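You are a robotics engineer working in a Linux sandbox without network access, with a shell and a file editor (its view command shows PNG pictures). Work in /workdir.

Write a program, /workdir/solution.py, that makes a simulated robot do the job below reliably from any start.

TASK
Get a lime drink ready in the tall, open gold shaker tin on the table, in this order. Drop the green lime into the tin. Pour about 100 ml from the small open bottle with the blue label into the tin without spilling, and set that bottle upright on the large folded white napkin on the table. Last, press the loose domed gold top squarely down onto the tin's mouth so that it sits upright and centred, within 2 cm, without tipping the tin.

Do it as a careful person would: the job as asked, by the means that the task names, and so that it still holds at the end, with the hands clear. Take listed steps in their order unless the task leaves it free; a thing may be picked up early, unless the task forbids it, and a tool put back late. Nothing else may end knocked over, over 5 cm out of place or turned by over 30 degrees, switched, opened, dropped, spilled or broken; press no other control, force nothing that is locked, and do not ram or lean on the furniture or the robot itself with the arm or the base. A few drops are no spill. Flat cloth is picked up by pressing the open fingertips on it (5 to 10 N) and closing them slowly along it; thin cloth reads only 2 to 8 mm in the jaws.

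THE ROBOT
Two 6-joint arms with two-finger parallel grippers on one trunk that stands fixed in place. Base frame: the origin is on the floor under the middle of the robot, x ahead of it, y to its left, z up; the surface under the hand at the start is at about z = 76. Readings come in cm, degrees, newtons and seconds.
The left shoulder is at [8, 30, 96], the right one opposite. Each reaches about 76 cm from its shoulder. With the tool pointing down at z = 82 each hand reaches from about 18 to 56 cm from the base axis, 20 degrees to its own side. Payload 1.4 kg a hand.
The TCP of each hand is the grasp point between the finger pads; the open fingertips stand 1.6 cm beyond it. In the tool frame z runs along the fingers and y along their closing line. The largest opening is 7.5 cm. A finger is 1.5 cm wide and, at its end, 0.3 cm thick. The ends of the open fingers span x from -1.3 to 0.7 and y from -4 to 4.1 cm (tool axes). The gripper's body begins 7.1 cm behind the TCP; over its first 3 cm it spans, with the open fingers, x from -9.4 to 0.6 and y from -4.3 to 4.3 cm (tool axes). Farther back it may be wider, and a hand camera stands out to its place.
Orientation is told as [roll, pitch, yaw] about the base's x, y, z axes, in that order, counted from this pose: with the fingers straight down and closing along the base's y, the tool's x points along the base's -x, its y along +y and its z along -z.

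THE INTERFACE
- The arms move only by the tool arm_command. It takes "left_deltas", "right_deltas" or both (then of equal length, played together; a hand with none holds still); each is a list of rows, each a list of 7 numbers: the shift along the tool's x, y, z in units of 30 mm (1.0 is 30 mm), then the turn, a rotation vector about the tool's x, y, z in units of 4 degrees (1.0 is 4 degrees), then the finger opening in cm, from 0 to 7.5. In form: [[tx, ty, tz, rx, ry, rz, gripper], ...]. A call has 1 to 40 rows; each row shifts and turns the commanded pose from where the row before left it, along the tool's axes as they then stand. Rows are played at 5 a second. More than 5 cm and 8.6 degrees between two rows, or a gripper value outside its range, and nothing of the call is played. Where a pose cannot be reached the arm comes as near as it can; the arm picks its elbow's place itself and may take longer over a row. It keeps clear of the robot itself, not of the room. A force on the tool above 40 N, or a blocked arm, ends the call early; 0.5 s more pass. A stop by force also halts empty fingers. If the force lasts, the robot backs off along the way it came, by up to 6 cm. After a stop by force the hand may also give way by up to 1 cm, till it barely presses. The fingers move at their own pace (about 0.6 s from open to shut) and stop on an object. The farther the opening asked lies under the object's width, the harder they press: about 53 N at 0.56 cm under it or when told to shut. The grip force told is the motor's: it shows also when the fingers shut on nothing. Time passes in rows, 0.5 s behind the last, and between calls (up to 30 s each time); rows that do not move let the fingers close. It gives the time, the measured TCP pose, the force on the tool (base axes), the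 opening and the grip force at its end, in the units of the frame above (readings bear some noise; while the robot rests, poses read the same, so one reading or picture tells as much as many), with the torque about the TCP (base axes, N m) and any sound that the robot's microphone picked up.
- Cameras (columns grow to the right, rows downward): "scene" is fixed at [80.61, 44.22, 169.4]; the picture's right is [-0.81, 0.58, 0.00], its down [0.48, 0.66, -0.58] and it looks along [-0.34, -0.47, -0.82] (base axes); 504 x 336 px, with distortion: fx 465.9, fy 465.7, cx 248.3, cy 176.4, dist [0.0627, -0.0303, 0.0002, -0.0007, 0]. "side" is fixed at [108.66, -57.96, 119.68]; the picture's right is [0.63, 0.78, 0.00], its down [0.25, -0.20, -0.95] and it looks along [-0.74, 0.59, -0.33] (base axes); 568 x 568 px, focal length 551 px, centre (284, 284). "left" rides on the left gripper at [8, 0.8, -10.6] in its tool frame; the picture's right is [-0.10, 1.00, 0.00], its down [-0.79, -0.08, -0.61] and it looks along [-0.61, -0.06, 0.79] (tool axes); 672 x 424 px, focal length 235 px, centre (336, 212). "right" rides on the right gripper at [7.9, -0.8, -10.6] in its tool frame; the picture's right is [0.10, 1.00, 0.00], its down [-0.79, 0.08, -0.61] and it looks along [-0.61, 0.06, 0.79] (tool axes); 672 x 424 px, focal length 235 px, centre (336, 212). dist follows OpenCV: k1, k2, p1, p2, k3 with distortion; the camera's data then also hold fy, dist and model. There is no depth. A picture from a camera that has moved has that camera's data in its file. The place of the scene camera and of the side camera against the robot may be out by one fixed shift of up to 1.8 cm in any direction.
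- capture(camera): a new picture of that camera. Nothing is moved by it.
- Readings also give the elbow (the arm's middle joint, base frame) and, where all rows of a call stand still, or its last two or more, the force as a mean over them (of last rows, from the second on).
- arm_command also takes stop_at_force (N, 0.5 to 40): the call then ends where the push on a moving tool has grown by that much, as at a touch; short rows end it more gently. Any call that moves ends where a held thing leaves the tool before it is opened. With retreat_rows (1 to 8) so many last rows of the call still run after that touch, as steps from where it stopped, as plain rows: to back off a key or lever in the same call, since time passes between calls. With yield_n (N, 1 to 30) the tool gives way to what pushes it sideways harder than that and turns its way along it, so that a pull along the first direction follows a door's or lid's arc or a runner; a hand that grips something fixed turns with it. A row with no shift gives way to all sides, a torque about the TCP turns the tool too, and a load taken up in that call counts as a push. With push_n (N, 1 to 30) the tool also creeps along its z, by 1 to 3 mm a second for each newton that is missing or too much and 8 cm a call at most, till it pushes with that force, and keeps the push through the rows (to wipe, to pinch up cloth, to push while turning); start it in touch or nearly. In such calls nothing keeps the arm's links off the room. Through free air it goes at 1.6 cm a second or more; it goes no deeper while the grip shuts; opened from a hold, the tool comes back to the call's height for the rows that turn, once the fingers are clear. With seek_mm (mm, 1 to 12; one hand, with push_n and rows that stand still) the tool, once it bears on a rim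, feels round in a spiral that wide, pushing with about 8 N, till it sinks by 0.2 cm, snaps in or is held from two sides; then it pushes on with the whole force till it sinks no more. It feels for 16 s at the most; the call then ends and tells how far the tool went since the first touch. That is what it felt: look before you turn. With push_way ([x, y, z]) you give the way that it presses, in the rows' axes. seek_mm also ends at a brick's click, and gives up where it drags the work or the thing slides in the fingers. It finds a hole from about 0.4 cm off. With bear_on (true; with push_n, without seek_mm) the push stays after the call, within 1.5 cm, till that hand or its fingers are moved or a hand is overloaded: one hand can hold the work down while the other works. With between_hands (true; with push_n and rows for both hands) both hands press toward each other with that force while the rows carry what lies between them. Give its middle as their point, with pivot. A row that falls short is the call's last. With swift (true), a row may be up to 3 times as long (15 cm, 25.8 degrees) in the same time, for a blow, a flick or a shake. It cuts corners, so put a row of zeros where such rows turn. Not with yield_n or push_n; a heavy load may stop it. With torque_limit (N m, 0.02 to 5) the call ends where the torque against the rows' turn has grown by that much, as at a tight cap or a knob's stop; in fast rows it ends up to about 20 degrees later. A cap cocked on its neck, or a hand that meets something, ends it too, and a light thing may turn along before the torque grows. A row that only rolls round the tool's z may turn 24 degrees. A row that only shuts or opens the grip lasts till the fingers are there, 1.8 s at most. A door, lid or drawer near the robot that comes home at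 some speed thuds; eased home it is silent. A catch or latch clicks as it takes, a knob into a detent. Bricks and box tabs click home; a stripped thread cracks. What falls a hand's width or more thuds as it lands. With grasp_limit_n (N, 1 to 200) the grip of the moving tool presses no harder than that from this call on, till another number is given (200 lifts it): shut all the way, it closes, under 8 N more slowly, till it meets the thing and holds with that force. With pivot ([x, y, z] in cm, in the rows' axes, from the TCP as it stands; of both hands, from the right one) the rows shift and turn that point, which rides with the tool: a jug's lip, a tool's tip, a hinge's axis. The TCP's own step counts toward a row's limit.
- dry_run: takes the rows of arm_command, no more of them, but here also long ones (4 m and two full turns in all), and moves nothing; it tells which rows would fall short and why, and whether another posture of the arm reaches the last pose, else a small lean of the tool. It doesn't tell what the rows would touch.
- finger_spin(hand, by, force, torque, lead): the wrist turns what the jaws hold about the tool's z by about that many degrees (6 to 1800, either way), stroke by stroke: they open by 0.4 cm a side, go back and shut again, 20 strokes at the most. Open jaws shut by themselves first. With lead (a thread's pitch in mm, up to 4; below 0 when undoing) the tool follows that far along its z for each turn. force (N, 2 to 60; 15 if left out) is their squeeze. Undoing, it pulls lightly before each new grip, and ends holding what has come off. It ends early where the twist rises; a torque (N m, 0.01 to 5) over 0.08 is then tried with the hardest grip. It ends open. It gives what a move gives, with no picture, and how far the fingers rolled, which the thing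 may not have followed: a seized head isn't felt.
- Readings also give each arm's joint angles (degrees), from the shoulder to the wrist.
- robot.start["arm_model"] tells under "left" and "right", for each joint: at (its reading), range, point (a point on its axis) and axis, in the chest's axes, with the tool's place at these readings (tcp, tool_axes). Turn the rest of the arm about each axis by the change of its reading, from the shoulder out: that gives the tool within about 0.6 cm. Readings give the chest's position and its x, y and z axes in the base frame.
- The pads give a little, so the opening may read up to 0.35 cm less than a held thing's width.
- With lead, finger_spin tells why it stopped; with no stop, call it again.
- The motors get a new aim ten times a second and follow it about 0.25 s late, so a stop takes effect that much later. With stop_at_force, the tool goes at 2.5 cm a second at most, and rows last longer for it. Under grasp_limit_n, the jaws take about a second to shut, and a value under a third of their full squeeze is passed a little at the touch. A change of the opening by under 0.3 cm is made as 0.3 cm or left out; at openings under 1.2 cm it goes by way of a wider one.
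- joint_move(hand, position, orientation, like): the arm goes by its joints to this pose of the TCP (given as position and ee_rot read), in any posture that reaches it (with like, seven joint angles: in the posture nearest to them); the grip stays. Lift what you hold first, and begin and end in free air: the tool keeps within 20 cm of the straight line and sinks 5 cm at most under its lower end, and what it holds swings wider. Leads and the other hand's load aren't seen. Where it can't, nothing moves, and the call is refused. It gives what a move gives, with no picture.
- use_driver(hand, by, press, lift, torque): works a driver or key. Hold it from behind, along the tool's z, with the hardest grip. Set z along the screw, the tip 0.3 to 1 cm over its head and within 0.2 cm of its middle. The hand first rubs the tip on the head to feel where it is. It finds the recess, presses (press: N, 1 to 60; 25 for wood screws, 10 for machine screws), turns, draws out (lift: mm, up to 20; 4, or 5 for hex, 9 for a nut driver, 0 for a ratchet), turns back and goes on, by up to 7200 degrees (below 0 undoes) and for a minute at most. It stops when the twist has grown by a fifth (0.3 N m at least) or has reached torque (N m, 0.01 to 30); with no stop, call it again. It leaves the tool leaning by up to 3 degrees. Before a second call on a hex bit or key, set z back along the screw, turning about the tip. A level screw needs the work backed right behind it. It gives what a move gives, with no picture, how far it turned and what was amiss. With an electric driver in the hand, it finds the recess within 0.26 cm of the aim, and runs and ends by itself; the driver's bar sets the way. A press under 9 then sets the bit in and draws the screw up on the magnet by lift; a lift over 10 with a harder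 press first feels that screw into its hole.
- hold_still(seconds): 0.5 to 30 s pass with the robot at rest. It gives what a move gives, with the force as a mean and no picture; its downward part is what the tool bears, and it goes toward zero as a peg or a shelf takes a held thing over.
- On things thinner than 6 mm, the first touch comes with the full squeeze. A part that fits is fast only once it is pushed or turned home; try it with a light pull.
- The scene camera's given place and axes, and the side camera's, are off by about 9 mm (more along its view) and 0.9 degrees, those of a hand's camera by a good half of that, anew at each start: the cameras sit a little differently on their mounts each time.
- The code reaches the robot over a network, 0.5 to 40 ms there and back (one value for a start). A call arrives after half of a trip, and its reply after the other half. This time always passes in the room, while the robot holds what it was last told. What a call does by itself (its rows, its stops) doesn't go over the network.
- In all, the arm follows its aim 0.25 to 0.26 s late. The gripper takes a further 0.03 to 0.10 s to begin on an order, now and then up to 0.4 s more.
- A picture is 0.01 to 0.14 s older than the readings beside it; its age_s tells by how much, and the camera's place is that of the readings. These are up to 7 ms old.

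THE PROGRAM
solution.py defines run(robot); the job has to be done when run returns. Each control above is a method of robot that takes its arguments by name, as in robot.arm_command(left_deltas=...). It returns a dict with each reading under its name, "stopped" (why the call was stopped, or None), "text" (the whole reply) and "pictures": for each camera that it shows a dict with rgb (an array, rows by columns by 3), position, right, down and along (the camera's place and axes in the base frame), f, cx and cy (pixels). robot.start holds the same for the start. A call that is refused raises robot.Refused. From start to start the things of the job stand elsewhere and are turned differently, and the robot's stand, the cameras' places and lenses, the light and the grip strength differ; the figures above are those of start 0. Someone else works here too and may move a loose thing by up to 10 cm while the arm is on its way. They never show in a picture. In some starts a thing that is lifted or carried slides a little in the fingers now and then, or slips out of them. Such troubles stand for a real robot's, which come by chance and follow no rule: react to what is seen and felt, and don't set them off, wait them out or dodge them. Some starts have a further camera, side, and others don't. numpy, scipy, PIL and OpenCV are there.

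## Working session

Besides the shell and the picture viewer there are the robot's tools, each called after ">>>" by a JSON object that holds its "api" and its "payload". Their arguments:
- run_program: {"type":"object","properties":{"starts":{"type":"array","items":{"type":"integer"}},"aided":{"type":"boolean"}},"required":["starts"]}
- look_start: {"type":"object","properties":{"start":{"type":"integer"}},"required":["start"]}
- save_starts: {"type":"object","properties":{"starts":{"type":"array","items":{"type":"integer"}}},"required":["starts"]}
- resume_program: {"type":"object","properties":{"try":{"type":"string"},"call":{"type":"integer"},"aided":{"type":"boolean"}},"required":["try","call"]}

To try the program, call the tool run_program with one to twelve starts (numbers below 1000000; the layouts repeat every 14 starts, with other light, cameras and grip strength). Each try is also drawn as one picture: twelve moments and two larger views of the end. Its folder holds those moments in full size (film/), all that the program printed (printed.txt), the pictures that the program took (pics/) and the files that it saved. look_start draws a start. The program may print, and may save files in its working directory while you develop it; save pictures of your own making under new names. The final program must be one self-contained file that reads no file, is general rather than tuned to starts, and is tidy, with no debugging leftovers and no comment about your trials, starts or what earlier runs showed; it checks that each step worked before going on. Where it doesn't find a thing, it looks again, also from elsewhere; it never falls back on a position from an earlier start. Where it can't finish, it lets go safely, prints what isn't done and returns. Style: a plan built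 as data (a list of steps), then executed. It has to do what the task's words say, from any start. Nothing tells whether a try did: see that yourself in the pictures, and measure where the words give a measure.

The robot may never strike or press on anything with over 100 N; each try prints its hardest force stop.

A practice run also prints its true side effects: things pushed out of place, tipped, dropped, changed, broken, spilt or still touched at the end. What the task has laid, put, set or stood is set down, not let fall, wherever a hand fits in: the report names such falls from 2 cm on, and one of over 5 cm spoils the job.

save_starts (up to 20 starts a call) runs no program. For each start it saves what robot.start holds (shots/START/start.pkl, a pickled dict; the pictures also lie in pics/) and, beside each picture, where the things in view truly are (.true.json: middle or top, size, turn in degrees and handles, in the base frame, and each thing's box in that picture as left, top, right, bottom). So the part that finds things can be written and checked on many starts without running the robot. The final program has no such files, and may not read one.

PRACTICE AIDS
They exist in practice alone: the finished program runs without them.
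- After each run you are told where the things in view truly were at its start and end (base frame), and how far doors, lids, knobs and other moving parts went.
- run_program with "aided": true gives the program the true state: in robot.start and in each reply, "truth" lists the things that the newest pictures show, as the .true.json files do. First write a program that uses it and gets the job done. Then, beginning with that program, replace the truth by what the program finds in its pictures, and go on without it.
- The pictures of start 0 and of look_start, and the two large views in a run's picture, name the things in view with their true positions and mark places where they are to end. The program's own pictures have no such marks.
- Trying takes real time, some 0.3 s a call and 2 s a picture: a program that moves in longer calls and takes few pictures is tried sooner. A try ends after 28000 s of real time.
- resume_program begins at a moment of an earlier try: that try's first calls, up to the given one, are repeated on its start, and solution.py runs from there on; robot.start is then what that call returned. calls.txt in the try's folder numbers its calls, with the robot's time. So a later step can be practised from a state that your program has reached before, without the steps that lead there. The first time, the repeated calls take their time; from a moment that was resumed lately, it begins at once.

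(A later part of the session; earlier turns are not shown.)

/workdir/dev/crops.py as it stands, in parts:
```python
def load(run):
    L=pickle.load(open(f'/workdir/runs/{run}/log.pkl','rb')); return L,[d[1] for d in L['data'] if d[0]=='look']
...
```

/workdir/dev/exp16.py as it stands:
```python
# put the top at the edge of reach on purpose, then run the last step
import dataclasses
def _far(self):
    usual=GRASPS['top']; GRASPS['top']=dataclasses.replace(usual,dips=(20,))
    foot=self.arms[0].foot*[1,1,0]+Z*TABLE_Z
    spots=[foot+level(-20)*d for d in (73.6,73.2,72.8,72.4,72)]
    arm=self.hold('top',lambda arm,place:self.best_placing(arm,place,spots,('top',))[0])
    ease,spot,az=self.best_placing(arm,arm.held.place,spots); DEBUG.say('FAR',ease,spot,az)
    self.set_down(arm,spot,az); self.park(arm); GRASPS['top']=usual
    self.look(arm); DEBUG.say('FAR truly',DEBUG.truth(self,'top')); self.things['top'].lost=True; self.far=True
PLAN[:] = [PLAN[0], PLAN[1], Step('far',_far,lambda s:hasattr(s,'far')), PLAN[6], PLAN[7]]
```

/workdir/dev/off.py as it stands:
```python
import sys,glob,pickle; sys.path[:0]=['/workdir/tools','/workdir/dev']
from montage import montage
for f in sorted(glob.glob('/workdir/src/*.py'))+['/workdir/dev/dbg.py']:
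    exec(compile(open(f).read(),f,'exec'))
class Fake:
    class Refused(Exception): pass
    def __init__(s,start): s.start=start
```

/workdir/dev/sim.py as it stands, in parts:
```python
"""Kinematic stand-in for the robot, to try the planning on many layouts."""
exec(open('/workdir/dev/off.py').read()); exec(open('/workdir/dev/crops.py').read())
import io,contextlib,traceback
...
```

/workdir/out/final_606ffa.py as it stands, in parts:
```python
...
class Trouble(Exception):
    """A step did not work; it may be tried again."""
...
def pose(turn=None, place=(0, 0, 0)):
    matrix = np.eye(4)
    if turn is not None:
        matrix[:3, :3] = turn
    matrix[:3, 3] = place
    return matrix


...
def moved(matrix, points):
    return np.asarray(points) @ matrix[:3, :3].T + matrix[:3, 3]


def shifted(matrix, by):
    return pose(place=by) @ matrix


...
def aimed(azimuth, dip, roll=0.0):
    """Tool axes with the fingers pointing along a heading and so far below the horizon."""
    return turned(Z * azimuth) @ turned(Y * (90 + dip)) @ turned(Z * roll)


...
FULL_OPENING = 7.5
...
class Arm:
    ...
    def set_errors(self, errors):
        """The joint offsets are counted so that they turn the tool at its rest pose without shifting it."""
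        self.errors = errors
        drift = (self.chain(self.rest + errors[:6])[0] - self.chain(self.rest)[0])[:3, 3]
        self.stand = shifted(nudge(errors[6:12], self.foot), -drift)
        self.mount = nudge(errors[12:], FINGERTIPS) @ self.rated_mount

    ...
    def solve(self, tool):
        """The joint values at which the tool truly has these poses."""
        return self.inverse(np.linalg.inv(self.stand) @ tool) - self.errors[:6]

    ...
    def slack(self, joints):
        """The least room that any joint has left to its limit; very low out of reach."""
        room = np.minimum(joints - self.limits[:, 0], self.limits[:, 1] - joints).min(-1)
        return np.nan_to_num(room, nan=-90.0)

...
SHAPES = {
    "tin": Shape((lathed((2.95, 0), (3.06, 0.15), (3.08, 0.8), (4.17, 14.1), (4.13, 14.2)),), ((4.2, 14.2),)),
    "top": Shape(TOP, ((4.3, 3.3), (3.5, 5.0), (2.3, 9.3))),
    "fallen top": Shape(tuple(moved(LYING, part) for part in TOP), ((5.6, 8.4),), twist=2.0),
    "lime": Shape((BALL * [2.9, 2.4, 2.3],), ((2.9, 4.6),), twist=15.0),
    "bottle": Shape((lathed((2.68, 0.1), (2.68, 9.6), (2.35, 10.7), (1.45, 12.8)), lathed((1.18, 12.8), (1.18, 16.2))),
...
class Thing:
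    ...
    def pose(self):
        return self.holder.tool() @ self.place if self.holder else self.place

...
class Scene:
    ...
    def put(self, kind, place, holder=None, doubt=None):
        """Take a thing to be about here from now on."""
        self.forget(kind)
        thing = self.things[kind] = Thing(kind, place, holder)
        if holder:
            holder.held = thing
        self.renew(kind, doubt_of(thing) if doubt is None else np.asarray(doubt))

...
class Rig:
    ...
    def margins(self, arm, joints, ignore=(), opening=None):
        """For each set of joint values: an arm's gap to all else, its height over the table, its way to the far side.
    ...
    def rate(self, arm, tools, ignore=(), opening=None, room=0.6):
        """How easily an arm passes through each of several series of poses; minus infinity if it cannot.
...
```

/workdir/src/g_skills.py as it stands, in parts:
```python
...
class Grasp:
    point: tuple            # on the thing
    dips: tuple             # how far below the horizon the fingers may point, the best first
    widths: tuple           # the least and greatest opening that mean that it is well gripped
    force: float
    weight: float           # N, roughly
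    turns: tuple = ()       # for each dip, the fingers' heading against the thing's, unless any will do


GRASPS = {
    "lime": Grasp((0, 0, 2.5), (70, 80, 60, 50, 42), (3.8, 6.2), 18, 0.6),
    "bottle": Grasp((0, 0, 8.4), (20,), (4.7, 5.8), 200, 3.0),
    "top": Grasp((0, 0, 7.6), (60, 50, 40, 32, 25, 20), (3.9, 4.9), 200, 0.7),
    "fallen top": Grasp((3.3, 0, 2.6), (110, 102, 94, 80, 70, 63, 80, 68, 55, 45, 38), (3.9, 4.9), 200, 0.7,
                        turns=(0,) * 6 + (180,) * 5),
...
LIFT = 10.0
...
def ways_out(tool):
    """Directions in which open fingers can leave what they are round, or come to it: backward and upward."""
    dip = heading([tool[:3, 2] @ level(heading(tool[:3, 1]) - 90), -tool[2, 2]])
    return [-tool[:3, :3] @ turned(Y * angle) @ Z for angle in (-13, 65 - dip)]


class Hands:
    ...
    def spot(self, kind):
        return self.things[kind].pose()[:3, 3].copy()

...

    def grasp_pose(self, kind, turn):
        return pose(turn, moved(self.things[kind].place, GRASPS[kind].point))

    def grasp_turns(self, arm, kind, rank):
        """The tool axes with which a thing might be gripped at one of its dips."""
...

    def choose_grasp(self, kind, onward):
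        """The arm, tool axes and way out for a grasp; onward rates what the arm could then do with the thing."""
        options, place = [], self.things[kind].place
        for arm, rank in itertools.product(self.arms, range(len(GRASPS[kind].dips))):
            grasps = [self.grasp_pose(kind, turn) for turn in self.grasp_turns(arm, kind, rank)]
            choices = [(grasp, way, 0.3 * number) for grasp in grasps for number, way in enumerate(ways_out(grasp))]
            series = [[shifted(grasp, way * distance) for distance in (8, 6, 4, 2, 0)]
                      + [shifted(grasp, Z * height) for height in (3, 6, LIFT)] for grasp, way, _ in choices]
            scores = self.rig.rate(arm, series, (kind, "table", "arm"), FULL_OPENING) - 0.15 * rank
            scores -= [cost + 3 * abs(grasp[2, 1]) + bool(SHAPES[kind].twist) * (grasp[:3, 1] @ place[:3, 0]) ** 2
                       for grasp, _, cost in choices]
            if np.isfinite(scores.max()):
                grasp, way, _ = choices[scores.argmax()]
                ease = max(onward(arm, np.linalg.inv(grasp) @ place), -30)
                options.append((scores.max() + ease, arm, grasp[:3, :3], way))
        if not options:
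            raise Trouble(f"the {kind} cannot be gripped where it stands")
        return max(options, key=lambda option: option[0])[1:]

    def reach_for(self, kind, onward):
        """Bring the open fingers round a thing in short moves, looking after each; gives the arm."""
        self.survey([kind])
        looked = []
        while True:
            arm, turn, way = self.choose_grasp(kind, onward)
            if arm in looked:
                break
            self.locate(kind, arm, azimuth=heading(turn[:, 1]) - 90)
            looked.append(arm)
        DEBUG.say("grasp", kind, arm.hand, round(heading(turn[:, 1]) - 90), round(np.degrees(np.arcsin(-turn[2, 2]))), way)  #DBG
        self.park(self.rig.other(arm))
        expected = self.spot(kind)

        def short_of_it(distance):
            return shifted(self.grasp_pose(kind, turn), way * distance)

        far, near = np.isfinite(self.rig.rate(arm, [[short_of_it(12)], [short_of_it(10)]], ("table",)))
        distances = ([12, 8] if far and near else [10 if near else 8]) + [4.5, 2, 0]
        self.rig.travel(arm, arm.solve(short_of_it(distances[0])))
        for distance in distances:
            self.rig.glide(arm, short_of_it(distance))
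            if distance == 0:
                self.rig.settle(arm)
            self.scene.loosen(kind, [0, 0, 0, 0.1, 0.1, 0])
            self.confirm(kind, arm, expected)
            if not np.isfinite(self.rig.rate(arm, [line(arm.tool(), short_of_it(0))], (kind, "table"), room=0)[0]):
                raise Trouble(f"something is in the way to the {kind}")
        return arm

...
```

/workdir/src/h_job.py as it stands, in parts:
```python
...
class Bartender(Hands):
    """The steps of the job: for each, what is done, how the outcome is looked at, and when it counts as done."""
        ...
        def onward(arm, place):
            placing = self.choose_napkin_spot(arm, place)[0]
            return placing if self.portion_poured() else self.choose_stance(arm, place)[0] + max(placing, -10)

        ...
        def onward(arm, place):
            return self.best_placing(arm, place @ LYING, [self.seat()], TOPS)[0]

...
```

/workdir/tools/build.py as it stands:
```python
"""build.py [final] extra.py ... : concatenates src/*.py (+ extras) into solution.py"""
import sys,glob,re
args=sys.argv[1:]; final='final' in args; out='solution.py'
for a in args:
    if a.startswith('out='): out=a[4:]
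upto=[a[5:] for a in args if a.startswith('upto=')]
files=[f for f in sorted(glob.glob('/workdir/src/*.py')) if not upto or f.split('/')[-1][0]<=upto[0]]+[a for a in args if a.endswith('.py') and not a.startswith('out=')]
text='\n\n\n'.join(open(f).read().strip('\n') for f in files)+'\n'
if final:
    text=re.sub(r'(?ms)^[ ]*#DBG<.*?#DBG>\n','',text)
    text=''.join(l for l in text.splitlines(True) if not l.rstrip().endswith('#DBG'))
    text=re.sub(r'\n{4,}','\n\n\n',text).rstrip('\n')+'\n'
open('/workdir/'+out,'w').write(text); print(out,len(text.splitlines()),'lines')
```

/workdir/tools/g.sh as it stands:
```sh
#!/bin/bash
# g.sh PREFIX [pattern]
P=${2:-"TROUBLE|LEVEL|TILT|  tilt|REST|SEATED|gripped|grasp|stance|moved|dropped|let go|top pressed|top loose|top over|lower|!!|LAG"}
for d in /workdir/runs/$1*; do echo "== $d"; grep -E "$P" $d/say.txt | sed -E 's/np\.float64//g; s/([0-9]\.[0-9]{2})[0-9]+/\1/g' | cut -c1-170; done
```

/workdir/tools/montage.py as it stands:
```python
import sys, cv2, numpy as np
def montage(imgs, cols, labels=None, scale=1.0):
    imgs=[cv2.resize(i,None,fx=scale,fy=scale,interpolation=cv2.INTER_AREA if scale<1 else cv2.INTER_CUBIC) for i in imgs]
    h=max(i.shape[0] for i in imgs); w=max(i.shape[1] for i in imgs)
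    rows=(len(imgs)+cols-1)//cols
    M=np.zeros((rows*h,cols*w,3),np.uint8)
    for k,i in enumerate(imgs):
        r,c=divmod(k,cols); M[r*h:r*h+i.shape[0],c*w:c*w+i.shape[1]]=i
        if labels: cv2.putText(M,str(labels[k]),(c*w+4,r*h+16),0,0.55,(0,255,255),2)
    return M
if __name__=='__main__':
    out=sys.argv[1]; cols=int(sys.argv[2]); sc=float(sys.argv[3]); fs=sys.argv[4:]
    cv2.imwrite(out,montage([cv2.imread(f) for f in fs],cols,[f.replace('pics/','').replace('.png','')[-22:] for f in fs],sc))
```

>>> {"api": "run_program", "payload": {"starts": [5005,7,21,35], "aided": true}}

```text
start 5005: the program ran to its end; ended at 125 s after 70 calls; force stops 0; side effects: none; picture: runs/050_start5005/film.png
truly, at the start (base frame, cm): lime middle [50.9, 13.1, 78.3], turned -98.0 degrees; cocktail shaker middle [44.9, 0.5, 83.1], turned -84.0 degrees; soda water bottle middle [51.2, -24.8, 84.1], turned 70.0 degrees; folded napkin middle [70.4, -10.9, 76.3], turned 62.0 degrees; shaker top middle [65.3, 8.6, 80.6], turned -88.0 degrees; dip dish middle [67.0, -36.0, 78.0], turned -90.0 degrees; record brush middle [69.0, 30.0, 77.1], turned -98.0 degrees; coaster middle [69.0, 44.0, 76.3], turned -80.0 degrees; tumbler middle [68.0, -51.0, 80.6], turned -90.0 degrees; coaster middle [69.0, 56.0, 76.3], turned -90.0 degrees; wine glass middle [81.0, -46.0, 86.2], turned -90.0 degrees; foil capsule middle [81.9, -17.9, 97.9], turned 90.0 degrees
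truly, at the end (base frame, cm): lime middle [50.9, 13.1, 78.3], turned -98.0 degrees; cocktail shaker middle [44.9, 0.5, 83.1], turned -84.0 degrees; soda water bottle middle [51.2, -24.8, 84.1], turned 70.0 degrees; folded napkin middle [70.4, -10.9, 76.3], turned 62.0 degrees; shaker top middle [75.2, 4.7, 80.6], turned -58.0 degrees
Could not yet press the top onto the tin: the top cannot be gripped where it stands.
Could not yet press the top onto the tin: the top cannot be gripped where it stands.
Could not yet press the top onto the tin: the top cannot be gripped where it stands.
Could not yet press the top onto the tin: the top cannot be gripped where it stands.
Could not yet press the top onto the tin: the top cannot be gripped where it stands.
Could not yet press the top onto the tin: the top cannot be gripped where it stands.
Could not yet press the top onto the tin: the top cannot be gripped where it stands.
Could not yet press the top onto the tin: the top cannot be gripped where it stands.
Not done: press the top onto the tin.

start 7: the program ran to its end; ended at 132 s after 74 calls; force stops 0; side effects: none; picture: runs/050_start7/film.png
truly, at the start (base frame, cm): lime middle [50.9, 13.1, 78.3], turned -98.0 degrees; cocktail shaker middle [44.9, 0.5, 83.1], turned -84.0 degrees; soda water bottle middle [51.2, -24.8, 84.1], turned 70.0 degrees; folded napkin middle [70.4, -10.9, 76.3], turned 62.0 degrees; shaker top middle [65.3, 8.6, 80.6], turned -88.0 degrees; dip dish middle [67.0, -36.0, 78.0], turned -90.0 degrees; record brush middle [69.0, 30.0, 77.1], turned -98.0 degrees; coaster middle [69.0, 44.0, 76.3], turned -80.0 degrees; tumbler middle [68.0, -51.0, 80.6], turned -90.0 degrees; coaster middle [69.0,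 56.0, 76.3], turned -90.0 degrees; wine glass middle [81.0, -46.0, 86.2], turned -90.0 degrees; foil capsule middle [81.9, -17.9, 97.9], turned 90.0 degrees
truly, at the end (base frame, cm): lime middle [50.9, 13.1, 78.3], turned -98.0 degrees; cocktail shaker middle [44.9, 0.5, 83.1], turned -84.0 degrees; soda water bottle middle [51.2, -24.8, 84.1], turned 70.0 degrees; folded napkin middle [70.4, -10.9, 76.3], turned 62.0 degrees; shaker top middle [74.9, 4.7, 80.6], turned -83.0 degrees
Could not yet far: the top is no longer where it was.
Could not yet press the top onto the tin: the top cannot be gripped where it stands.
Could not yet press the top onto the tin: the top cannot be gripped where it stands.
Could not yet press the top onto the tin: the top cannot be gripped where it stands.
Could not yet press the top onto the tin: the top cannot be gripped where it stands.
Could not yet press the top onto the tin: the top cannot be gripped where it stands.
Could not yet press the top onto the tin: the top cannot be gripped where it stands.
Could not yet press the top onto the tin: the top cannot be gripped where it stands.
Could not yet press the top onto the tin: the top cannot be gripped where it stands.
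Not done: press the top onto the tin.

start 21: the program ran to its end; ended at 215 s after 133 calls; force stops 0; side effects: none; picture: runs/050_start21/film.png
truly, at the start (base frame, cm): lime middle [50.9, 13.1, 78.3], turned -98.0 degrees; cocktail shaker middle [44.9, 0.5, 83.1], turned -84.0 degrees; soda water bottle middle [51.2, -24.8, 84.1], turned 70.0 degrees; folded napkin middle [70.4, -10.9, 76.3], turned 62.0 degrees; shaker top middle [65.3, 8.6, 80.6], turned -88.0 degrees; dip dish middle [67.0, -36.0, 78.0], turned -90.0 degrees; record brush middle [69.0, 30.0, 77.1], turned -98.0 degrees; coaster middle [69.0, 44.0, 76.3], turned -80.0 degrees; tumbler middle [68.0, -51.0, 80.6], turned -90.0 degrees; coaster middle [69.0, 56.0, 76.3], turned -90.0 degrees; wine glass middle [81.0, -46.0, 86.2], turned -90.0 degrees; foil capsule middle [81.9, -17.9, 97.9], turned 90.0 degrees
truly, at the end (base frame, cm): lime middle [50.9, 13.1, 78.3], turned -98.0 degrees; cocktail shaker middle [44.9, 0.5, 83.1], turned -84.0 degrees; soda water bottle middle [51.2, -24.8, 84.1], turned 70.0 degrees; folded napkin middle [70.4, -10.9, 76.3], turned 62.0 degrees; shaker top middle [44.8, 0.5, 93.8], turned -74.0 degrees
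The drink is ready.

start 35: the program ran to its end; ended at 123 s after 69 calls; force stops 0; side effects: none; picture: runs/050_start35/film.png
truly, at the start (base frame, cm): lime middle [50.9, 13.1, 78.3], turned -98.0 degrees; cocktail shaker middle [44.9, 0.5, 83.1], turned -84.0 degrees; soda water bottle middle [51.2, -24.8, 84.1], turned 70.0 degrees; folded napkin middle [70.4, -10.9, 76.3], turned 62.0 degrees; shaker top middle [65.3, 8.6, 80.6], turned -88.0 degrees; dip dish middle [67.0, -36.0, 78.0], turned -90.0 degrees; record brush middle [69.0, 30.0, 77.1], turned -98.0 degrees; coaster middle [69.0, 44.0, 76.3], turned -80.0 degrees; tumbler middle [68.0, -51.0, 80.6], turned -90.0 degrees; coaster middle [69.0, 56.0, 76.3], turned -90.0 degrees; wine glass middle [81.0, -46.0, 86.2], turned -90.0 degrees; foil capsule middle [81.9, -17.9, 97.9], turned 90.0 degrees
truly, at the end (base frame, cm): lime middle [50.9, 13.1, 78.3], turned -98.0 degrees; cocktail shaker middle [44.9, 0.5, 83.1], turned -84.0 degrees; soda water bottle middle [51.2, -24.8, 84.1], turned 70.0 degrees; folded napkin middle [70.4, -10.9, 76.3], turned 62.0 degrees; shaker top middle [75.6, 4.8, 80.6], turned -48.0 degrees
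Could not yet press the top onto the tin: the top cannot be gripped where it stands.
Could not yet press the top onto the tin: the top cannot be gripped where it stands.
Could not yet press the top onto the tin: the top cannot be gripped where it stands.
Could not yet press the top onto the tin: the top cannot be gripped where it stands.
Could not yet press the top onto the tin: the top cannot be gripped where it stands.
Could not yet press the top onto the tin: the top cannot be gripped where it stands.
Could not yet press the top onto the tin: the top cannot be gripped where it stands.
Could not yet press the top onto the tin: the top cannot be gripped where it stands.
Not done: press the top onto the tin.
```

```bash
cd /workdir && tools/g.sh 050 "TROUBLE|grasp|gripped|SEATED|FAR|let go|LAG|!!"
```

```text
== /workdir/runs/050_start21
[ 37.7] grasp top left -50 20 [-0.64  0.76  0.12]
[ 59.6] gripped top 4.5 off centre [ 0.02 -0.06 -0.02] square -0.19
[ 62.7] FAR 0.12 [75.16  4.82 76.  ] -20.0
[ 76.0] let go top [74.73  5.01 76.85] 1.1 ([75.1, 5.1, 81.3], 1, [76.5, 86.0])
[ 87.0] FAR truly ([75.1, 5.1, 80.6], 0, [76.0, 85.3])
[119.5] grasp top left -20 20 [-0.4   0.14  0.91]
[141.0] gripped top 4.5 off centre [-0.02 -0.05 -0.03] square 0.08
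[212.5] SEATED 2 [-0.14  0.06 -0.05] 0.11 ([44.8, 0.5, 93.8], 0, [89.2, 98.4]) ([44.9, 0.5, 83.1], 0, [76.0, 90.2])
== /workdir/runs/050_start35
[ 38.1] grasp top left -50 20 [-0.64  0.76  0.12]
[ 60.1] gripped top 4.5 off centre [-0.16  0.06 -0.05] square -0.58
[ 63.0] FAR 0.15 [75.18  4.86 76.  ] -10.0
[ 77.6] let go top [75.79  4.74 76.29] 2.1 ([75.6, 4.8, 80.7], 2, [75.9, 85.6])
[ 88.9] FAR truly ([75.6, 4.8, 80.6], 0, [76.0, 85.3])
[123.2] TROUBLE press the top onto the tin the top cannot be gripped where it stands
[123.2] TROUBLE press the top onto the tin the top cannot be gripped where it stands
[123.2] TROUBLE press the top onto the tin the top cannot be gripped where it stands
[123.2] TROUBLE press the top onto the tin the top cannot be gripped where it stands
[123.2] TROUBLE press the top onto the tin the top cannot be gripped where it stands
[123.2] TROUBLE press the top onto the tin the top cannot be gripped where it stands
[123.2] TROUBLE press the top onto the tin the top cannot be gripped where it stands
[123.2] TROUBLE press the top onto the tin the top cannot be gripped where it stands
== /workdir/runs/050_start5005
[ 38.3] grasp top left -50 20 [-0.64  0.76  0.12]
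[ 62.2] gripped top 4.49 off centre [ 0.04 -0.   -0.1 ] square -0.18
[ 65.3] FAR 0.12 [75.17  4.83 76.  ] -20.0
[ 80.8] let go top [75.31  4.7  76.27] 0.2 ([75.3, 4.7, 80.7], 0, [76.0, 85.3])
[ 91.8] FAR truly ([75.2, 4.7, 80.6], 0, [76.0, 85.3])
[125.4] TROUBLE press the top onto the tin the top cannot be gripped where it stands
[125.4] TROUBLE press the top onto the tin the top cannot be gripped where it stands
[125.4] TROUBLE press the top onto the tin the top cannot be gripped where it stands
[125.4] TROUBLE press the top onto the tin the top cannot be gripped where it stands
[125.4] TROUBLE press the top onto the tin the top cannot be gripped where it stands
[125.4] TROUBLE press the top onto the tin the top cannot be gripped where it stands
[125.4] TROUBLE press the top onto the tin the top cannot be gripped where it stands
[125.4] TROUBLE press the top onto the tin the top cannot be gripped where it stands
== /workdir/runs/050_start7
[ 37.6] grasp top left -50 20 [-0.64  0.76  0.12]
[ 42.1] TROUBLE far the top is no longer where it was
[ 52.1] grasp top left -24 20 [-0.91  0.41  0.12]
[ 71.6] gripped top 4.55 off centre [ 0.01 -0.05 -0.02] square 0.04
[ 74.6] FAR 0.37 [75.17  4.84 76.  ] -20.0
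[ 86.6] let go top [75.21  4.7  76.15] 0.4 ([74.9, 4.7, 80.6], 0, [76.0, 85.3])
[ 97.7] FAR truly ([74.9, 4.7, 80.6], 0, [76.0, 85.3])
[131.6] TROUBLE press the top onto the tin the top cannot be gripped where it stands
[131.6] TROUBLE press the top onto the tin the top cannot be gripped where it stands
[131.6] TROUBLE press the top onto the tin the top cannot be gripped where it stands
[131.6] TROUBLE press the top onto the tin the top cannot be gripped where it stands
[131.6] TROUBLE press the top onto the tin the top cannot be gripped where it stands
[131.6] TROUBLE press the top onto the tin the top cannot be gripped where it stands
[131.6] TROUBLE press the top onto the tin the top cannot be gripped where it stands
[131.6] TROUBLE press the top onto the tin the top cannot be gripped where it stands
```

```bash
cd /workdir && python3 - <<'E'
import sys; sys.path.insert(0,'tools'); from ed import *
f='g_skills.py'
sub(f,'''unless any will do
''','''unless any will do
    shortfalls: tuple = (0,)        # how far the hand may stay short of the point, where it reaches no farther
''')
sub(f,'(60, 50, 40, 32, 25, 20), (3.9, 4.9), 200, 0.7),','(60, 50, 40, 32, 25, 20), (3.9, 4.9), 200, 0.7, shortfalls=(0, 0.9)),')
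sub(f,'''    def grasp_pose(self, kind, turn):
        return pose(turn, moved(self.things[kind].place, GRASPS[kind].point))
''','''    def grasp_pose(self, kind, turn, short):
        return pose(turn, moved(self.things[kind].place, GRASPS[kind].point) - short * turn[:, 2])
''')
cut(f,'''    def choose_grasp(self''','''    def reach_for(''','''    def choose_grasp(self, kind, onward):
        """The arm, tool axes, shortfall and way out for a grasp; onward rates what the arm could do from there."""
        options, place = [], self.things[kind].place
        for arm, rank, short in itertools.product(self.arms, range(len(GRASPS[kind].dips)), GRASPS[kind].shortfalls):
            grasps = [self.grasp_pose(kind, turn, short) for turn in self.grasp_turns(arm, kind, rank)]
            choices = [(grasp, way, 0.3 * number) for grasp in grasps for number, way in enumerate(ways_out(grasp))]
            series = [[shifted(grasp, way * distance) for distance in (8, 6, 4, 2, 0)]
                      + [shifted(grasp, Z * height) for height in (3, 6, LIFT)] for grasp, way, _ in choices]
            scores = self.rig.rate(arm, series, (kind, "table", "arm"), FULL_OPENING) - 0.15 * rank - 5 * short
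            scores -= [cost + 3 * abs(grasp[2, 1]) + bool(SHAPES[kind].twist) * (grasp[:3, 1] @ place[:3, 0]) ** 2
                       for grasp, _, cost in choices]
            if np.isfinite(scores.max()):
                grasp, way, _ = choices[scores.argmax()]
                ease = max(onward(arm, np.linalg.inv(grasp) @ place), -30)
                options.append((scores.max() + ease, arm, grasp[:3, :3], short, way))
        if not options:
            raise Trouble(f"the {kind} cannot be gripped where it stands")
        return max(options, key=lambda option: option[0])[1:]

''')
sub(f,'arm, turn, way = self.choose_grasp(kind, onward)','arm, turn, short, way = self.choose_grasp(kind, onward)')
sub(f,'round(np.degrees(np.arcsin(-turn[2, 2]))), way)','round(np.degrees(np.arcsin(-turn[2, 2]))), short, way)')
sub(f,'self.grasp_pose(kind, turn), way * distance)','self.grasp_pose(kind, turn, short), way * distance)')
E
grep -n "grasp_pose\|choose_grasp" src/* ; sed -n 1,14p src/g_skills.py; python3 tools/build.py dev/dbg.py dev/exp16.py
```

```text
src/g_skills.py:168:    def grasp_pose(self, kind, turn, short):
src/g_skills.py:180:    def choose_grasp(self, kind, onward):
src/g_skills.py:184:            grasps = [self.grasp_pose(kind, turn, short) for turn in self.grasp_turns(arm, kind, rank)]
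src/g_skills.py:204:            arm, turn, short, way = self.choose_grasp(kind, onward)
src/g_skills.py:214:            return shifted(self.grasp_pose(kind, turn, short), way * distance)
# ---------------------------------------------------------------------------------------------- handling

@dataclass(frozen=True)
class Grasp:
    point: tuple            # on the thing
    dips: tuple             # how far below the horizon the fingers may point, the best first
    widths: tuple           # the least and greatest opening that mean that it is well gripped
    force: float
    weight: float           # N, roughly
    turns: tuple = ()       # for each dip, the fingers' heading against the thing's, unless any will do
    shortfalls: tuple = (0,)        # how far the hand may stay short of the point, where it reaches no farther


GRASPS = {
solution.py 1912 lines
```

```bash
cd /workdir && sed -i "s/dataclasses.replace(usual,dips=(20,))/dataclasses.replace(usual,dips=(20,),shortfalls=(0,))/" dev/exp16.py && python3 tools/build.py dev/dbg.py dev/exp16.py
```

```text
solution.py 1912 lines
```

>>> {"api": "run_program", "payload": {"starts": [5005,7,21,35], "aided": true}}

```text
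start 5005: the program ran to its end; ended at 145 s after 75 calls; force stops 0; side effects: none; picture: runs/051_start5005/film.png
truly, at the start (base frame, cm): lime middle [50.9, 13.1, 78.3], turned -98.0 degrees; cocktail shaker middle [44.9, 0.5, 83.1], turned -84.0 degrees; soda water bottle middle [51.2, -24.8, 84.1], turned 70.0 degrees; folded napkin middle [70.4, -10.9, 76.3], turned 62.0 degrees; shaker top middle [65.3, 8.6, 80.6], turned -88.0 degrees; dip dish middle [67.0, -36.0, 78.0], turned -90.0 degrees; record brush middle [69.0, 30.0, 77.1], turned -98.0 degrees; coaster middle [69.0, 44.0, 76.3], turned -80.0 degrees; tumbler middle [68.0, -51.0, 80.6], turned -90.0 degrees; coaster middle [69.0, 56.0, 76.3], turned -90.0 degrees; wine glass middle [81.0, -46.0, 86.2], turned -90.0 degrees; foil capsule middle [81.9, -17.9, 97.9], turned 90.0 degrees
truly, at the end (base frame, cm): lime middle [50.9, 13.1, 78.3], turned -98.0 degrees; cocktail shaker middle [44.9, 0.5, 83.1], turned -84.0 degrees; soda water bottle middle [51.2, -24.8, 84.1], turned 70.0 degrees; folded napkin middle [70.4, -10.9, 76.3], turned 62.0 degrees; shaker top middle [75.1, 4.9, 80.6], turned -76.0 degrees
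Could not yet far: the top is no longer where it was.
Could not yet press the top onto the tin: the top cannot be gripped where it stands.
Could not yet press the top onto the tin: the top cannot be gripped where it stands.
Could not yet press the top onto the tin: the top cannot be gripped where it stands.
Could not yet press the top onto the tin: the top cannot be gripped where it stands.
Could not yet press the top onto the tin: the top cannot be gripped where it stands.
Could not yet press the top onto the tin: the top cannot be gripped where it stands.
Could not yet press the top onto the tin: the top cannot be gripped where it stands.
Could not yet press the top onto the tin: the top cannot be gripped where it stands.
Not done: press the top onto the tin.

start 7: the program ran to its end; ended at 207 s after 121 calls; force stops 0; side effects: none; picture: runs/051_start7/film.png
truly, at the start (base frame, cm): lime middle [50.9, 13.1, 78.3], turned -98.0 degrees; cocktail shaker middle [44.9, 0.5, 83.1], turned -84.0 degrees; soda water bottle middle [51.2, -24.8, 84.1], turned 70.0 degrees; folded napkin middle [70.4, -10.9, 76.3], turned 62.0 degrees; shaker top middle [65.3, 8.6, 80.6], turned -88.0 degrees; dip dish middle [67.0, -36.0, 78.0], turned -90.0 degrees; record brush middle [69.0, 30.0, 77.1], turned -98.0 degrees; coaster middle [69.0, 44.0, 76.3], turned -80.0 degrees; tumbler middle [68.0, -51.0, 80.6], turned -90.0 degrees; coaster middle [69.0, 56.0, 76.3], turned -90.0 degrees; wine glass middle [81.0, -46.0, 86.2], turned -90.0 degrees; foil capsule middle [81.9, -17.9, 97.9], turned 90.0 degrees
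truly, at the end (base frame, cm): lime middle [50.9, 13.1, 78.3], turned -98.0 degrees; cocktail shaker middle [44.9, 0.5, 83.1], turned -84.0 degrees; soda water bottle middle [51.2, -24.8, 84.1], turned 70.0 degrees; folded napkin middle [70.4, -10.9, 76.3], turned 62.0 degrees; shaker top middle [75.3, 4.8, 80.6], turned -58.0 degrees
Could not yet far: stopped in row 9 (left hand): the held thing left the tool; the commanded pose is now the measured one.
Could not yet far: stopped in row 8 (left hand): the held thing left the tool; the commanded pose is now the measured one.
Could not yet press the top onto the tin: the top cannot be gripped where it stands.
Could not yet press the top onto the tin: the top cannot be gripped where it stands.
Could not yet press the top onto the tin: the top cannot be gripped where it stands.
Could not yet press the top onto the tin: the top cannot be gripped where it stands.
Could not yet press the top onto the tin: the top cannot be gripped where it stands.
Could not yet press the top onto the tin: the top cannot be gripped where it stands.
Could not yet press the top onto the tin: the top cannot be gripped where it stands.
Could not yet press the top onto the tin: the top cannot be gripped where it stands.
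Not done: press the top onto the tin.

start 21: the program ran to its end; ended at 142 s after 78 calls; force stops 0; side effects: none; picture: runs/051_start21/film.png
truly, at the start (base frame, cm): lime middle [50.9, 13.1, 78.3], turned -98.0 degrees; cocktail shaker middle [44.9, 0.5, 83.1], turned -84.0 degrees; soda water bottle middle [51.2, -24.8, 84.1], turned 70.0 degrees; folded napkin middle [70.4, -10.9, 76.3], turned 62.0 degrees; shaker top middle [65.3, 8.6, 80.6], turned -88.0 degrees; dip dish middle [67.0, -36.0, 78.0], turned -90.0 degrees; record brush middle [69.0, 30.0, 77.1], turned -98.0 degrees; coaster middle [69.0, 44.0, 76.3], turned -80.0 degrees; tumbler middle [68.0, -51.0, 80.6], turned -90.0 degrees; coaster middle [69.0, 56.0, 76.3], turned -90.0 degrees; wine glass middle [81.0, -46.0, 86.2], turned -90.0 degrees; foil capsule middle [81.9, -17.9, 97.9], turned 90.0 degrees
truly, at the end (base frame, cm): lime middle [50.9, 13.1, 78.3], turned -98.0 degrees; cocktail shaker middle [44.9, 0.5, 83.1], turned -84.0 degrees; soda water bottle middle [51.2, -24.8, 84.1], turned 70.0 degrees; folded napkin middle [70.4, -10.9, 76.3], turned 62.0 degrees; shaker top middle [75.2, 4.6, 80.6], turned -93.0 degrees
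Could not yet far: the top is no longer where it was.
Could not yet press the top onto the tin: the top cannot be gripped where it stands.
Could not yet press the top onto the tin: the top cannot be gripped where it stands.
Could not yet press the top onto the tin: the top cannot be gripped where it stands.
Could not yet press the top onto the tin: the top cannot be gripped where it stands.
Could not yet press the top onto the tin: the top cannot be gripped where it stands.
Could not yet press the top onto the tin: the top cannot be gripped where it stands.
Could not yet press the top onto the tin: the top cannot be gripped where it stands.
Could not yet press the top onto the tin: the top cannot be gripped where it stands.
Not done: press the top onto the tin.

start 35: the program ran to its end; ended at 233 s after 137 calls; force stops 0; side effects: none; picture: runs/051_start35/film.png
truly, at the start (base frame, cm): lime middle [50.9, 13.1, 78.3], turned -98.0 degrees; cocktail shaker middle [44.9, 0.5, 83.1], turned -84.0 degrees; soda water bottle middle [51.2, -24.8, 84.1], turned 70.0 degrees; folded napkin middle [70.4, -10.9, 76.3], turned 62.0 degrees; shaker top middle [65.3, 8.6, 80.6], turned -88.0 degrees; dip dish middle [67.0, -36.0, 78.0], turned -90.0 degrees; record brush middle [69.0, 30.0, 77.1], turned -98.0 degrees; coaster middle [69.0, 44.0, 76.3], turned -80.0 degrees; tumbler middle [68.0, -51.0, 80.6], turned -90.0 degrees; coaster middle [69.0, 56.0, 76.3], turned -90.0 degrees; wine glass middle [81.0, -46.0, 86.2], turned -90.0 degrees; foil capsule middle [81.9, -17.9, 97.9], turned 90.0 degrees
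truly, at the end (base frame, cm): lime middle [50.9, 13.1, 78.3], turned -98.0 degrees; cocktail shaker middle [44.8, 0.5, 83.1], turned -83.0 degrees; soda water bottle middle [51.2, -24.8, 84.1], turned 70.0 degrees; folded napkin middle [70.4, -10.9, 76.3], turned 62.0 degrees; shaker top middle [44.9, 0.3, 93.8], turned -59.0 degrees
The drink is ready.
```

```bash
cd /workdir && tools/g.sh 051 "TROUBLE|grasp|gripped|SEATED|FAR|let go|LAG|!!|top loose"
```

```text
== /workdir/runs/051_start21
[ 37.8] grasp top left -50 20 0 [-0.64  0.76  0.12]
[ 42.5] TROUBLE far the top is no longer where it was
[ 52.5] grasp top left -5 20 0 [-0.42  0.04  0.91]
[ 78.5] gripped top 4.56 off centre [ 0.04 -0.11  0.11] square 0.05
[ 81.6] FAR 0.36 [75.16  4.82 76.  ] -5.0
[ 93.3] let go top [75.32  4.68 76.21] 0.8 ([75.1, 4.6, 80.7], 1, [76.0, 85.4])
[104.2] FAR truly ([75.2, 4.6, 80.6], 0, [76.0, 85.3])
[142.3] TROUBLE press the top onto the tin the top cannot be gripped where it stands
[142.3] TROUBLE press the top onto the tin the top cannot be gripped where it stands
[142.3] TROUBLE press the top onto the tin the top cannot be gripped where it stands
[142.3] TROUBLE press the top onto the tin the top cannot be gripped where it stands
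[142.3] TROUBLE press the top onto the tin the top cannot be gripped where it stands
[142.3] TROUBLE press the top onto the tin the top cannot be gripped where it stands
[142.3] TROUBLE press the top onto the tin the top cannot be gripped where it stands
[142.3] TROUBLE press the top onto the tin the top cannot be gripped where it stands
== /workdir/runs/051_start35
[ 37.9] grasp top left -50 20 0 [-0.64  0.76  0.12]
[ 59.4] gripped top 4.5 off centre [ 0.01 -0.02 -0.01] square -0.31
[ 62.3] FAR 0.24 [75.18  4.86 76.  ] -5.0
[ 76.4] let go top [75.71  4.87 76.21] 1.5 ([75.5, 4.8, 80.7], 2, [76.0, 85.5])
[ 87.4] FAR truly ([75.6, 4.7, 80.6], 0, [76.0, 85.3])
[131.6] grasp top left -20 20 0.9 [-0.4   0.14  0.91]
[153.4] gripped top 4.53 off centre [0.03 0.04 0.85] square -0.09
[203.4] top loose [ 0.27 -0.05  0.  ] 1.40 ([44.9, 0.4, 93.8], 0, [89.2, 98.4])
[230.8] SEATED 2 [ 0.1  -0.08 -0.05] 0.32 ([44.9, 0.3, 93.8], 0, [89.2, 98.4]) ([44.8, 0.5, 83.1], 0, [76.0, 90.2])
== /workdir/runs/051_start5005
[ 38.2] grasp top left -50 20 0 [-0.64  0.76  0.12]
[ 43.0] TROUBLE far the top is no longer where it was
[ 54.9] grasp top left -19 20 0 [-0.94  0.32  0.12]
[ 77.2] gripped top 4.52 off centre [ 0.06 -0.05  0.02] square -0.05
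[ 80.4] FAR 0.34 [75.17  4.83 76.  ] -15.0
[ 94.3] let go top [75.37  4.88 76.27] 0.4 ([75.1, 4.9, 80.6], 0, [76.0, 85.3])
[105.0] FAR truly ([75.1, 4.9, 80.6], 0, [76.0, 85.3])
[144.9] TROUBLE press the top onto the tin the top cannot be gripped where it stands
[144.9] TROUBLE press the top onto the tin the top cannot be gripped where it stands
[144.9] TROUBLE press the top onto the tin the top cannot be gripped where it stands
[144.9] TROUBLE press the top onto the tin the top cannot be gripped where it stands
[144.9] TROUBLE press the top onto the tin the top cannot be gripped where it stands
[144.9] TROUBLE press the top onto the tin the top cannot be gripped where it stands
[144.9] TROUBLE press the top onto the tin the top cannot be gripped where it stands
[144.9] TROUBLE press the top onto the tin the top cannot be gripped where it stands
== /workdir/runs/051_start7
[ 37.8] grasp top left -50 20 0 [-0.64  0.76  0.12]
[ 60.4] gripped top 4.5 off centre [-0.08 -0.05 -0.03] square -0.14
[ 60.4] !! ['stopped in row 9 (left hand): the held thing left the tool; the commanded pose is now the measured one']
[ 63.1] TROUBLE far stopped in row 9 (left hand): the held thing left the tool; the commanded pose is now the measured one
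[ 65.5] let go top [65.44  8.54 83.81] 0.6 ([64.6, 7.0, 80.6], 0, [76.0, 85.3])
[ 79.3] grasp top left -61 20 0 [-0.48  0.87  0.12]
[105.7] gripped top 4.48 off centre [ 0.03 -0.04 -0.07] square -0.06
[105.7] !! ['stopped in row 8 (left hand): the held thing left the tool; the commanded pose is now the measured one']
[108.1] TROUBLE far stopped in row 8 (left hand): the held thing left the tool; the commanded pose is now the measured one
[110.5] let go top [64.87  6.98 82.11] 0.4 ([64.3, 7.2, 80.6], 0, [76.0, 85.3])
[124.6] grasp top left -56 20 0 [-0.55  0.82  0.12]
[150.7] gripped top 4.45 off centre [ 0.05  0.02 -0.07] square -0.01
[153.6] FAR 0.43 [75.17  4.84 76.  ] -10.0
[167.0] let go top [75.48  4.77 76.27] 0.9 ([75.3, 4.8, 80.7], 0, [76.0, 85.3])
[178.1] FAR truly ([75.3, 4.8, 80.6], 0, [76.0, 85.3])
[207.0] TROUBLE press the top onto the tin the top cannot be gripped where it stands
[207.0] TROUBLE press the top onto the tin the top cannot be gripped where it stands
[207.0] TROUBLE press the top onto the tin the top cannot be gripped where it stands
[207.0] TROUBLE press the top onto the tin the top cannot be gripped where it stands
[207.0] TROUBLE press the top onto the tin the top cannot be gripped where it stands
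[207.0] TROUBLE press the top onto the tin the top cannot be gripped where it stands
[207.0] TROUBLE press the top onto the tin the top cannot be gripped where it stands
[207.0] TROUBLE press the top onto the tin the top cannot be gripped where it stands
```

```bash
cd /workdir && cat > dev/t44.py <<'E'
exec(open('/workdir/dev/off.py').read())
for run_ in ('051_start21','051_start5005','051_start7'):
    L=pickle.load(open('/workdir/runs/%s/log.pkl'%run_,'rb')); d=[x[1] for x in L['data'] if x[0]=='look'][-1]
    job=Bartender(Fake(L['start']))
    for a in job.arms: a.set_errors(d['errors'][a.hand]); a.joints=a.target=a.home
    for k,(p,h) in d['things'].items(): job.scene.put(k,p)
    arm=job.arms[0]; print(run_,job.spot('top'),list(job.things),arm.errors[:6],arm.limits.T)
    for short in (0,0.9):
        for az in (-30,-25,-20,-15,-10):
            g=job.grasp_pose('top',aimed(az,20),short)
            for way in ways_out(g)[:2]:
                s=np.array([shifted(g,way*x) for x in (8,6,4,2,0)]+[shifted(g,Z*h) for h in (3,6,10)]); j=arm.solve(s)
                print(short,az,arm.slack(j).round(),job.rig.margins(arm,j,('top','table','arm'),7.5)[:,0].min().round(1),job.rig.margins(arm,j,('top','table','arm','lime'),7.5)[:,0].min().round(1)) if az in(-20,-10) else 0
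E
python3 dev/t44.py
```

```text
051_start21 [75.17  4.72 76.  ] ['tin', 'lime', 'napkin', 'bottle', 'top'] [-0.14  0.07  0.1   0.54 -0.29 -2.31] [[-100.    -88.     23.77  -88.    -88.   -118.  ]
 [ 100.    118.    175.     88.     88.    118.  ]]
0 -20 [59. 51. 41. 30. 14. 13. 10.  0.] -1.0 8.1
0 -20 [35. 32. 27. 21. 14. 13. 10.  0.] 5.6 8.4
0 -10 [ 57.  48.  39.  27.  10.   9.   6. -90.] -99.0 -99.0
0 -10 [ 33.  29.  25.  19.  10.   9.   6. -90.] -99.0 -99.0
0.9 -20 [58. 54. 45. 35. 22. 21. 19. 12.] -1.9 8.2
0.9 -20 [40. 36. 32. 28. 22. 21. 19. 12.] 4.9 8.7
0.9 -10 [60. 52. 43. 33. 19. 18. 15.  8.] -0.1 5.1
0.9 -10 [37. 34. 30. 25. 19. 18. 15.  8.] 5.4 7.0
051_start5005 [75.27  4.86 76.01] ['tin', 'lime', 'napkin', 'bottle', 'top'] [-0.11 -0.01  0.09  0.66 -0.07 -2.58] [[-100.    -88.     23.78  -88.    -88.   -118.  ]
 [ 100.    118.    175.     88.     88.    118.  ]]
0 -20 [59. 50. 41. 30. 13. 13. 10. -1.] -1.1 8.2
0 -20 [35. 31. 27. 21. 13. 13. 10. -1.] 5.5 8.4
0 -10 [ 57.  48.  39.  27.  10.   9.   5. -90.] -99.0 -99.0
0 -10 [ 33.  29.  24.  18.  10.   9.   5. -90.] -99.0 -99.0
0.9 -20 [58. 54. 45. 35. 21. 21. 18. 12.] -1.9 8.3
0.9 -20 [39. 36. 32. 27. 21. 21. 18. 12.] 4.8 8.8
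0.9 -10 [60. 52. 43. 33. 19. 18. 15.  7.] -0.3 5.2
0.9 -10 [37. 34. 30. 25. 19. 18. 15.  7.] 5.2 7.0
051_start7 [75.46  4.9  76.  ] ['tin', 'lime', 'napkin', 'bottle', 'top', 'fallen top'] [-0.17  0.03 -0.21  0.95 -0.07 -2.94] [[-100.    -88.     23.74  -88.    -88.   -118.  ]
 [ 100.    118.    175.     88.     88.    118.  ]]
0 -20 [58. 50. 41. 29. 12. 11.  8. -8.] -1.7 -1.7
0 -20 [34. 31. 26. 20. 12. 11.  8. -8.] -1.7 -1.7
0 -10 [ 56.  48.  39.  27.   8.   7.   3. -90.] -99.0 -99.0
0 -10 [ 32.  28.  24.  17.   8.   7.   3. -90.] -99.0 -99.0
0.9 -20 [58. 54. 45. 34. 21. 20. 17. 10.] -1.7 -1.4
0.9 -20 [39. 36. 32. 27. 21. 20. 17. 10.] -1.4 -1.4
0.9 -10 [60. 52. 43. 32. 18. 17. 14.  5.] -1.4 -1.4
0.9 -10 [37. 33. 29. 24. 18. 17. 14.  5.] -1.4 -1.4
```

```bash
cd /workdir && sed -i "s/^def _far(self):/usual=GRASPS['top']\ndef _far(self):/; s/    usual=GRASPS\['top'\]; GRASPS/    GRASPS/" dev/exp16.py && cat dev/exp16.py | head -8 && python3 tools/build.py dev/dbg.py dev/exp16.py
```

```text
# put the top at the edge of reach on purpose, then run the last step
import dataclasses
usual=GRASPS['top']
def _far(self):
    GRASPS['top']=dataclasses.replace(usual,dips=(20,),shortfalls=(0,))
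    foot=self.arms[0].foot*[1,1,0]+Z*TABLE_Z
    spots=[foot+level(-20)*d for d in (73.6,73.2,72.8,72.4,72)]
    arm=self.hold('top',lambda arm,place:self.best_placing(arm,place,spots,('top',))[0])
solution.py 1913 lines
```

>>> {"api": "run_program", "payload": {"starts": [5005,7,21,49], "aided": true}}

```text
start 5005: the program ran to its end; ended at 233 s after 146 calls; force stops 0; side effects: none; picture: runs/052_start5005/film.png
truly, at the start (base frame, cm): lime middle [50.9, 13.1, 78.3], turned -98.0 degrees; cocktail shaker middle [44.9, 0.5, 83.1], turned -84.0 degrees; soda water bottle middle [51.2, -24.8, 84.1], turned 70.0 degrees; folded napkin middle [70.4, -10.9, 76.3], turned 62.0 degrees; shaker top middle [65.3, 8.6, 80.6], turned -88.0 degrees; dip dish middle [67.0, -36.0, 78.0], turned -90.0 degrees; record brush middle [69.0, 30.0, 77.1], turned -98.0 degrees; coaster middle [69.0, 44.0, 76.3], turned -80.0 degrees; tumbler middle [68.0, -51.0, 80.6], turned -90.0 degrees; coaster middle [69.0, 56.0, 76.3], turned -90.0 degrees; wine glass middle [81.0, -46.0, 86.2], turned -90.0 degrees; foil capsule middle [81.9, -17.9, 97.9], turned 90.0 degrees
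truly, at the end (base frame, cm): lime middle [50.9, 13.1, 78.3], turned -98.0 degrees; cocktail shaker middle [44.9, 0.5, 83.1], turned -84.0 degrees; soda water bottle middle [51.2, -24.8, 84.1], turned 70.0 degrees; folded napkin middle [70.4, -10.9, 76.3], turned 62.0 degrees; shaker top middle [44.8, 0.5, 93.8], turned -67.0 degrees
truly, parts that move: middle table drawer slides from 0 (shut) to 330 (open) mm: 0 at the start, 0 to 0 on the way, 0 at the end
The drink is ready.

start 7: the program ran to its end; ended at 211 s after 134 calls; force stops 0; side effects: none; picture: runs/052_start7/film.png
truly, at the start (base frame, cm): lime middle [50.9, 13.1, 78.3], turned -98.0 degrees; cocktail shaker middle [44.9, 0.5, 83.1], turned -84.0 degrees; soda water bottle middle [51.2, -24.8, 84.1], turned 70.0 degrees; folded napkin middle [70.4, -10.9, 76.3], turned 62.0 degrees; shaker top middle [65.3, 8.6, 80.6], turned -88.0 degrees; dip dish middle [67.0, -36.0, 78.0], turned -90.0 degrees; record brush middle [69.0, 30.0, 77.1], turned -98.0 degrees; coaster middle [69.0, 44.0, 76.3], turned -80.0 degrees; tumbler middle [68.0, -51.0, 80.6], turned -90.0 degrees; coaster middle [69.0, 56.0, 76.3], turned -90.0 degrees; wine glass middle [81.0, -46.0, 86.2], turned -90.0 degrees; foil capsule middle [81.9, -17.9, 97.9], turned 90.0 degrees
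truly, at the end (base frame, cm): lime middle [50.9, 13.1, 78.3], turned -98.0 degrees; cocktail shaker middle [44.9, 0.5, 83.1], turned -84.0 degrees; soda water bottle middle [51.2, -24.8, 84.1], turned 70.0 degrees; folded napkin middle [70.4, -10.9, 76.3], turned 62.0 degrees; shaker top middle [44.8, 0.5, 93.8], turned -63.0 degrees
The drink is ready.

start 21: the program ran to its end; ended at 220 s after 139 calls; force stops 0; side effects: none; picture: runs/052_start21/film.png
truly, at the start (base frame, cm): lime middle [50.9, 13.1, 78.3], turned -98.0 degrees; cocktail shaker middle [44.9, 0.5, 83.1], turned -84.0 degrees; soda water bottle middle [51.2, -24.8, 84.1], turned 70.0 degrees; folded napkin middle [70.4, -10.9, 76.3], turned 62.0 degrees; shaker top middle [65.3, 8.6, 80.6], turned -88.0 degrees; dip dish middle [67.0, -36.0, 78.0], turned -90.0 degrees; record brush middle [69.0, 30.0, 77.1], turned -98.0 degrees; coaster middle [69.0, 44.0, 76.3], turned -80.0 degrees; tumbler middle [68.0, -51.0, 80.6], turned -90.0 degrees; coaster middle [69.0, 56.0, 76.3], turned -90.0 degrees; wine glass middle [81.0, -46.0, 86.2], turned -90.0 degrees; foil capsule middle [81.9, -17.9, 97.9], turned 90.0 degrees
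truly, at the end (base frame, cm): lime middle [50.9, 13.1, 78.3], turned -98.0 degrees; cocktail shaker middle [44.9, 0.5, 83.1], turned -84.0 degrees; soda water bottle middle [51.2, -24.8, 84.1], turned 70.0 degrees; folded napkin middle [70.4, -10.9, 76.3], turned 62.0 degrees; shaker top middle [44.9, 0.4, 93.8], turned -74.0 degrees
The drink is ready.

start 49: the program ran to its end; ended at 226 s after 139 calls; force stops 0; side effects: none; picture: runs/052_start49/film.png
truly, at the start (base frame, cm): lime middle [50.9, 13.1, 78.3], turned -98.0 degrees; cocktail shaker middle [44.9, 0.5, 83.1], turned -84.0 degrees; soda water bottle middle [51.2, -24.8, 84.1], turned 70.0 degrees; folded napkin middle [70.4, -10.9, 76.3], turned 62.0 degrees; shaker top middle [65.3, 8.6, 80.6], turned -88.0 degrees; dip dish middle [67.0, -36.0, 78.0], turned -90.0 degrees; record brush middle [69.0, 30.0, 77.1], turned -98.0 degrees; coaster middle [69.0, 44.0, 76.3], turned -80.0 degrees; tumbler middle [68.0, -51.0, 80.6], turned -90.0 degrees; coaster middle [69.0, 56.0, 76.3], turned -90.0 degrees; wine glass middle [81.0, -46.0, 86.2], turned -90.0 degrees; foil capsule middle [81.9, -17.9, 97.9], turned 90.0 degrees
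truly, at the end (base frame, cm): lime middle [50.9, 13.1, 78.3], turned -98.0 degrees; cocktail shaker middle [44.9, 0.5, 83.1], turned -84.0 degrees; soda water bottle middle [51.2, -24.8, 84.1], turned 70.0 degrees; folded napkin middle [70.4, -10.9, 76.3], turned 62.0 degrees; shaker top middle [44.7, 0.6, 93.8], turned -63.0 degrees
The drink is ready.
```

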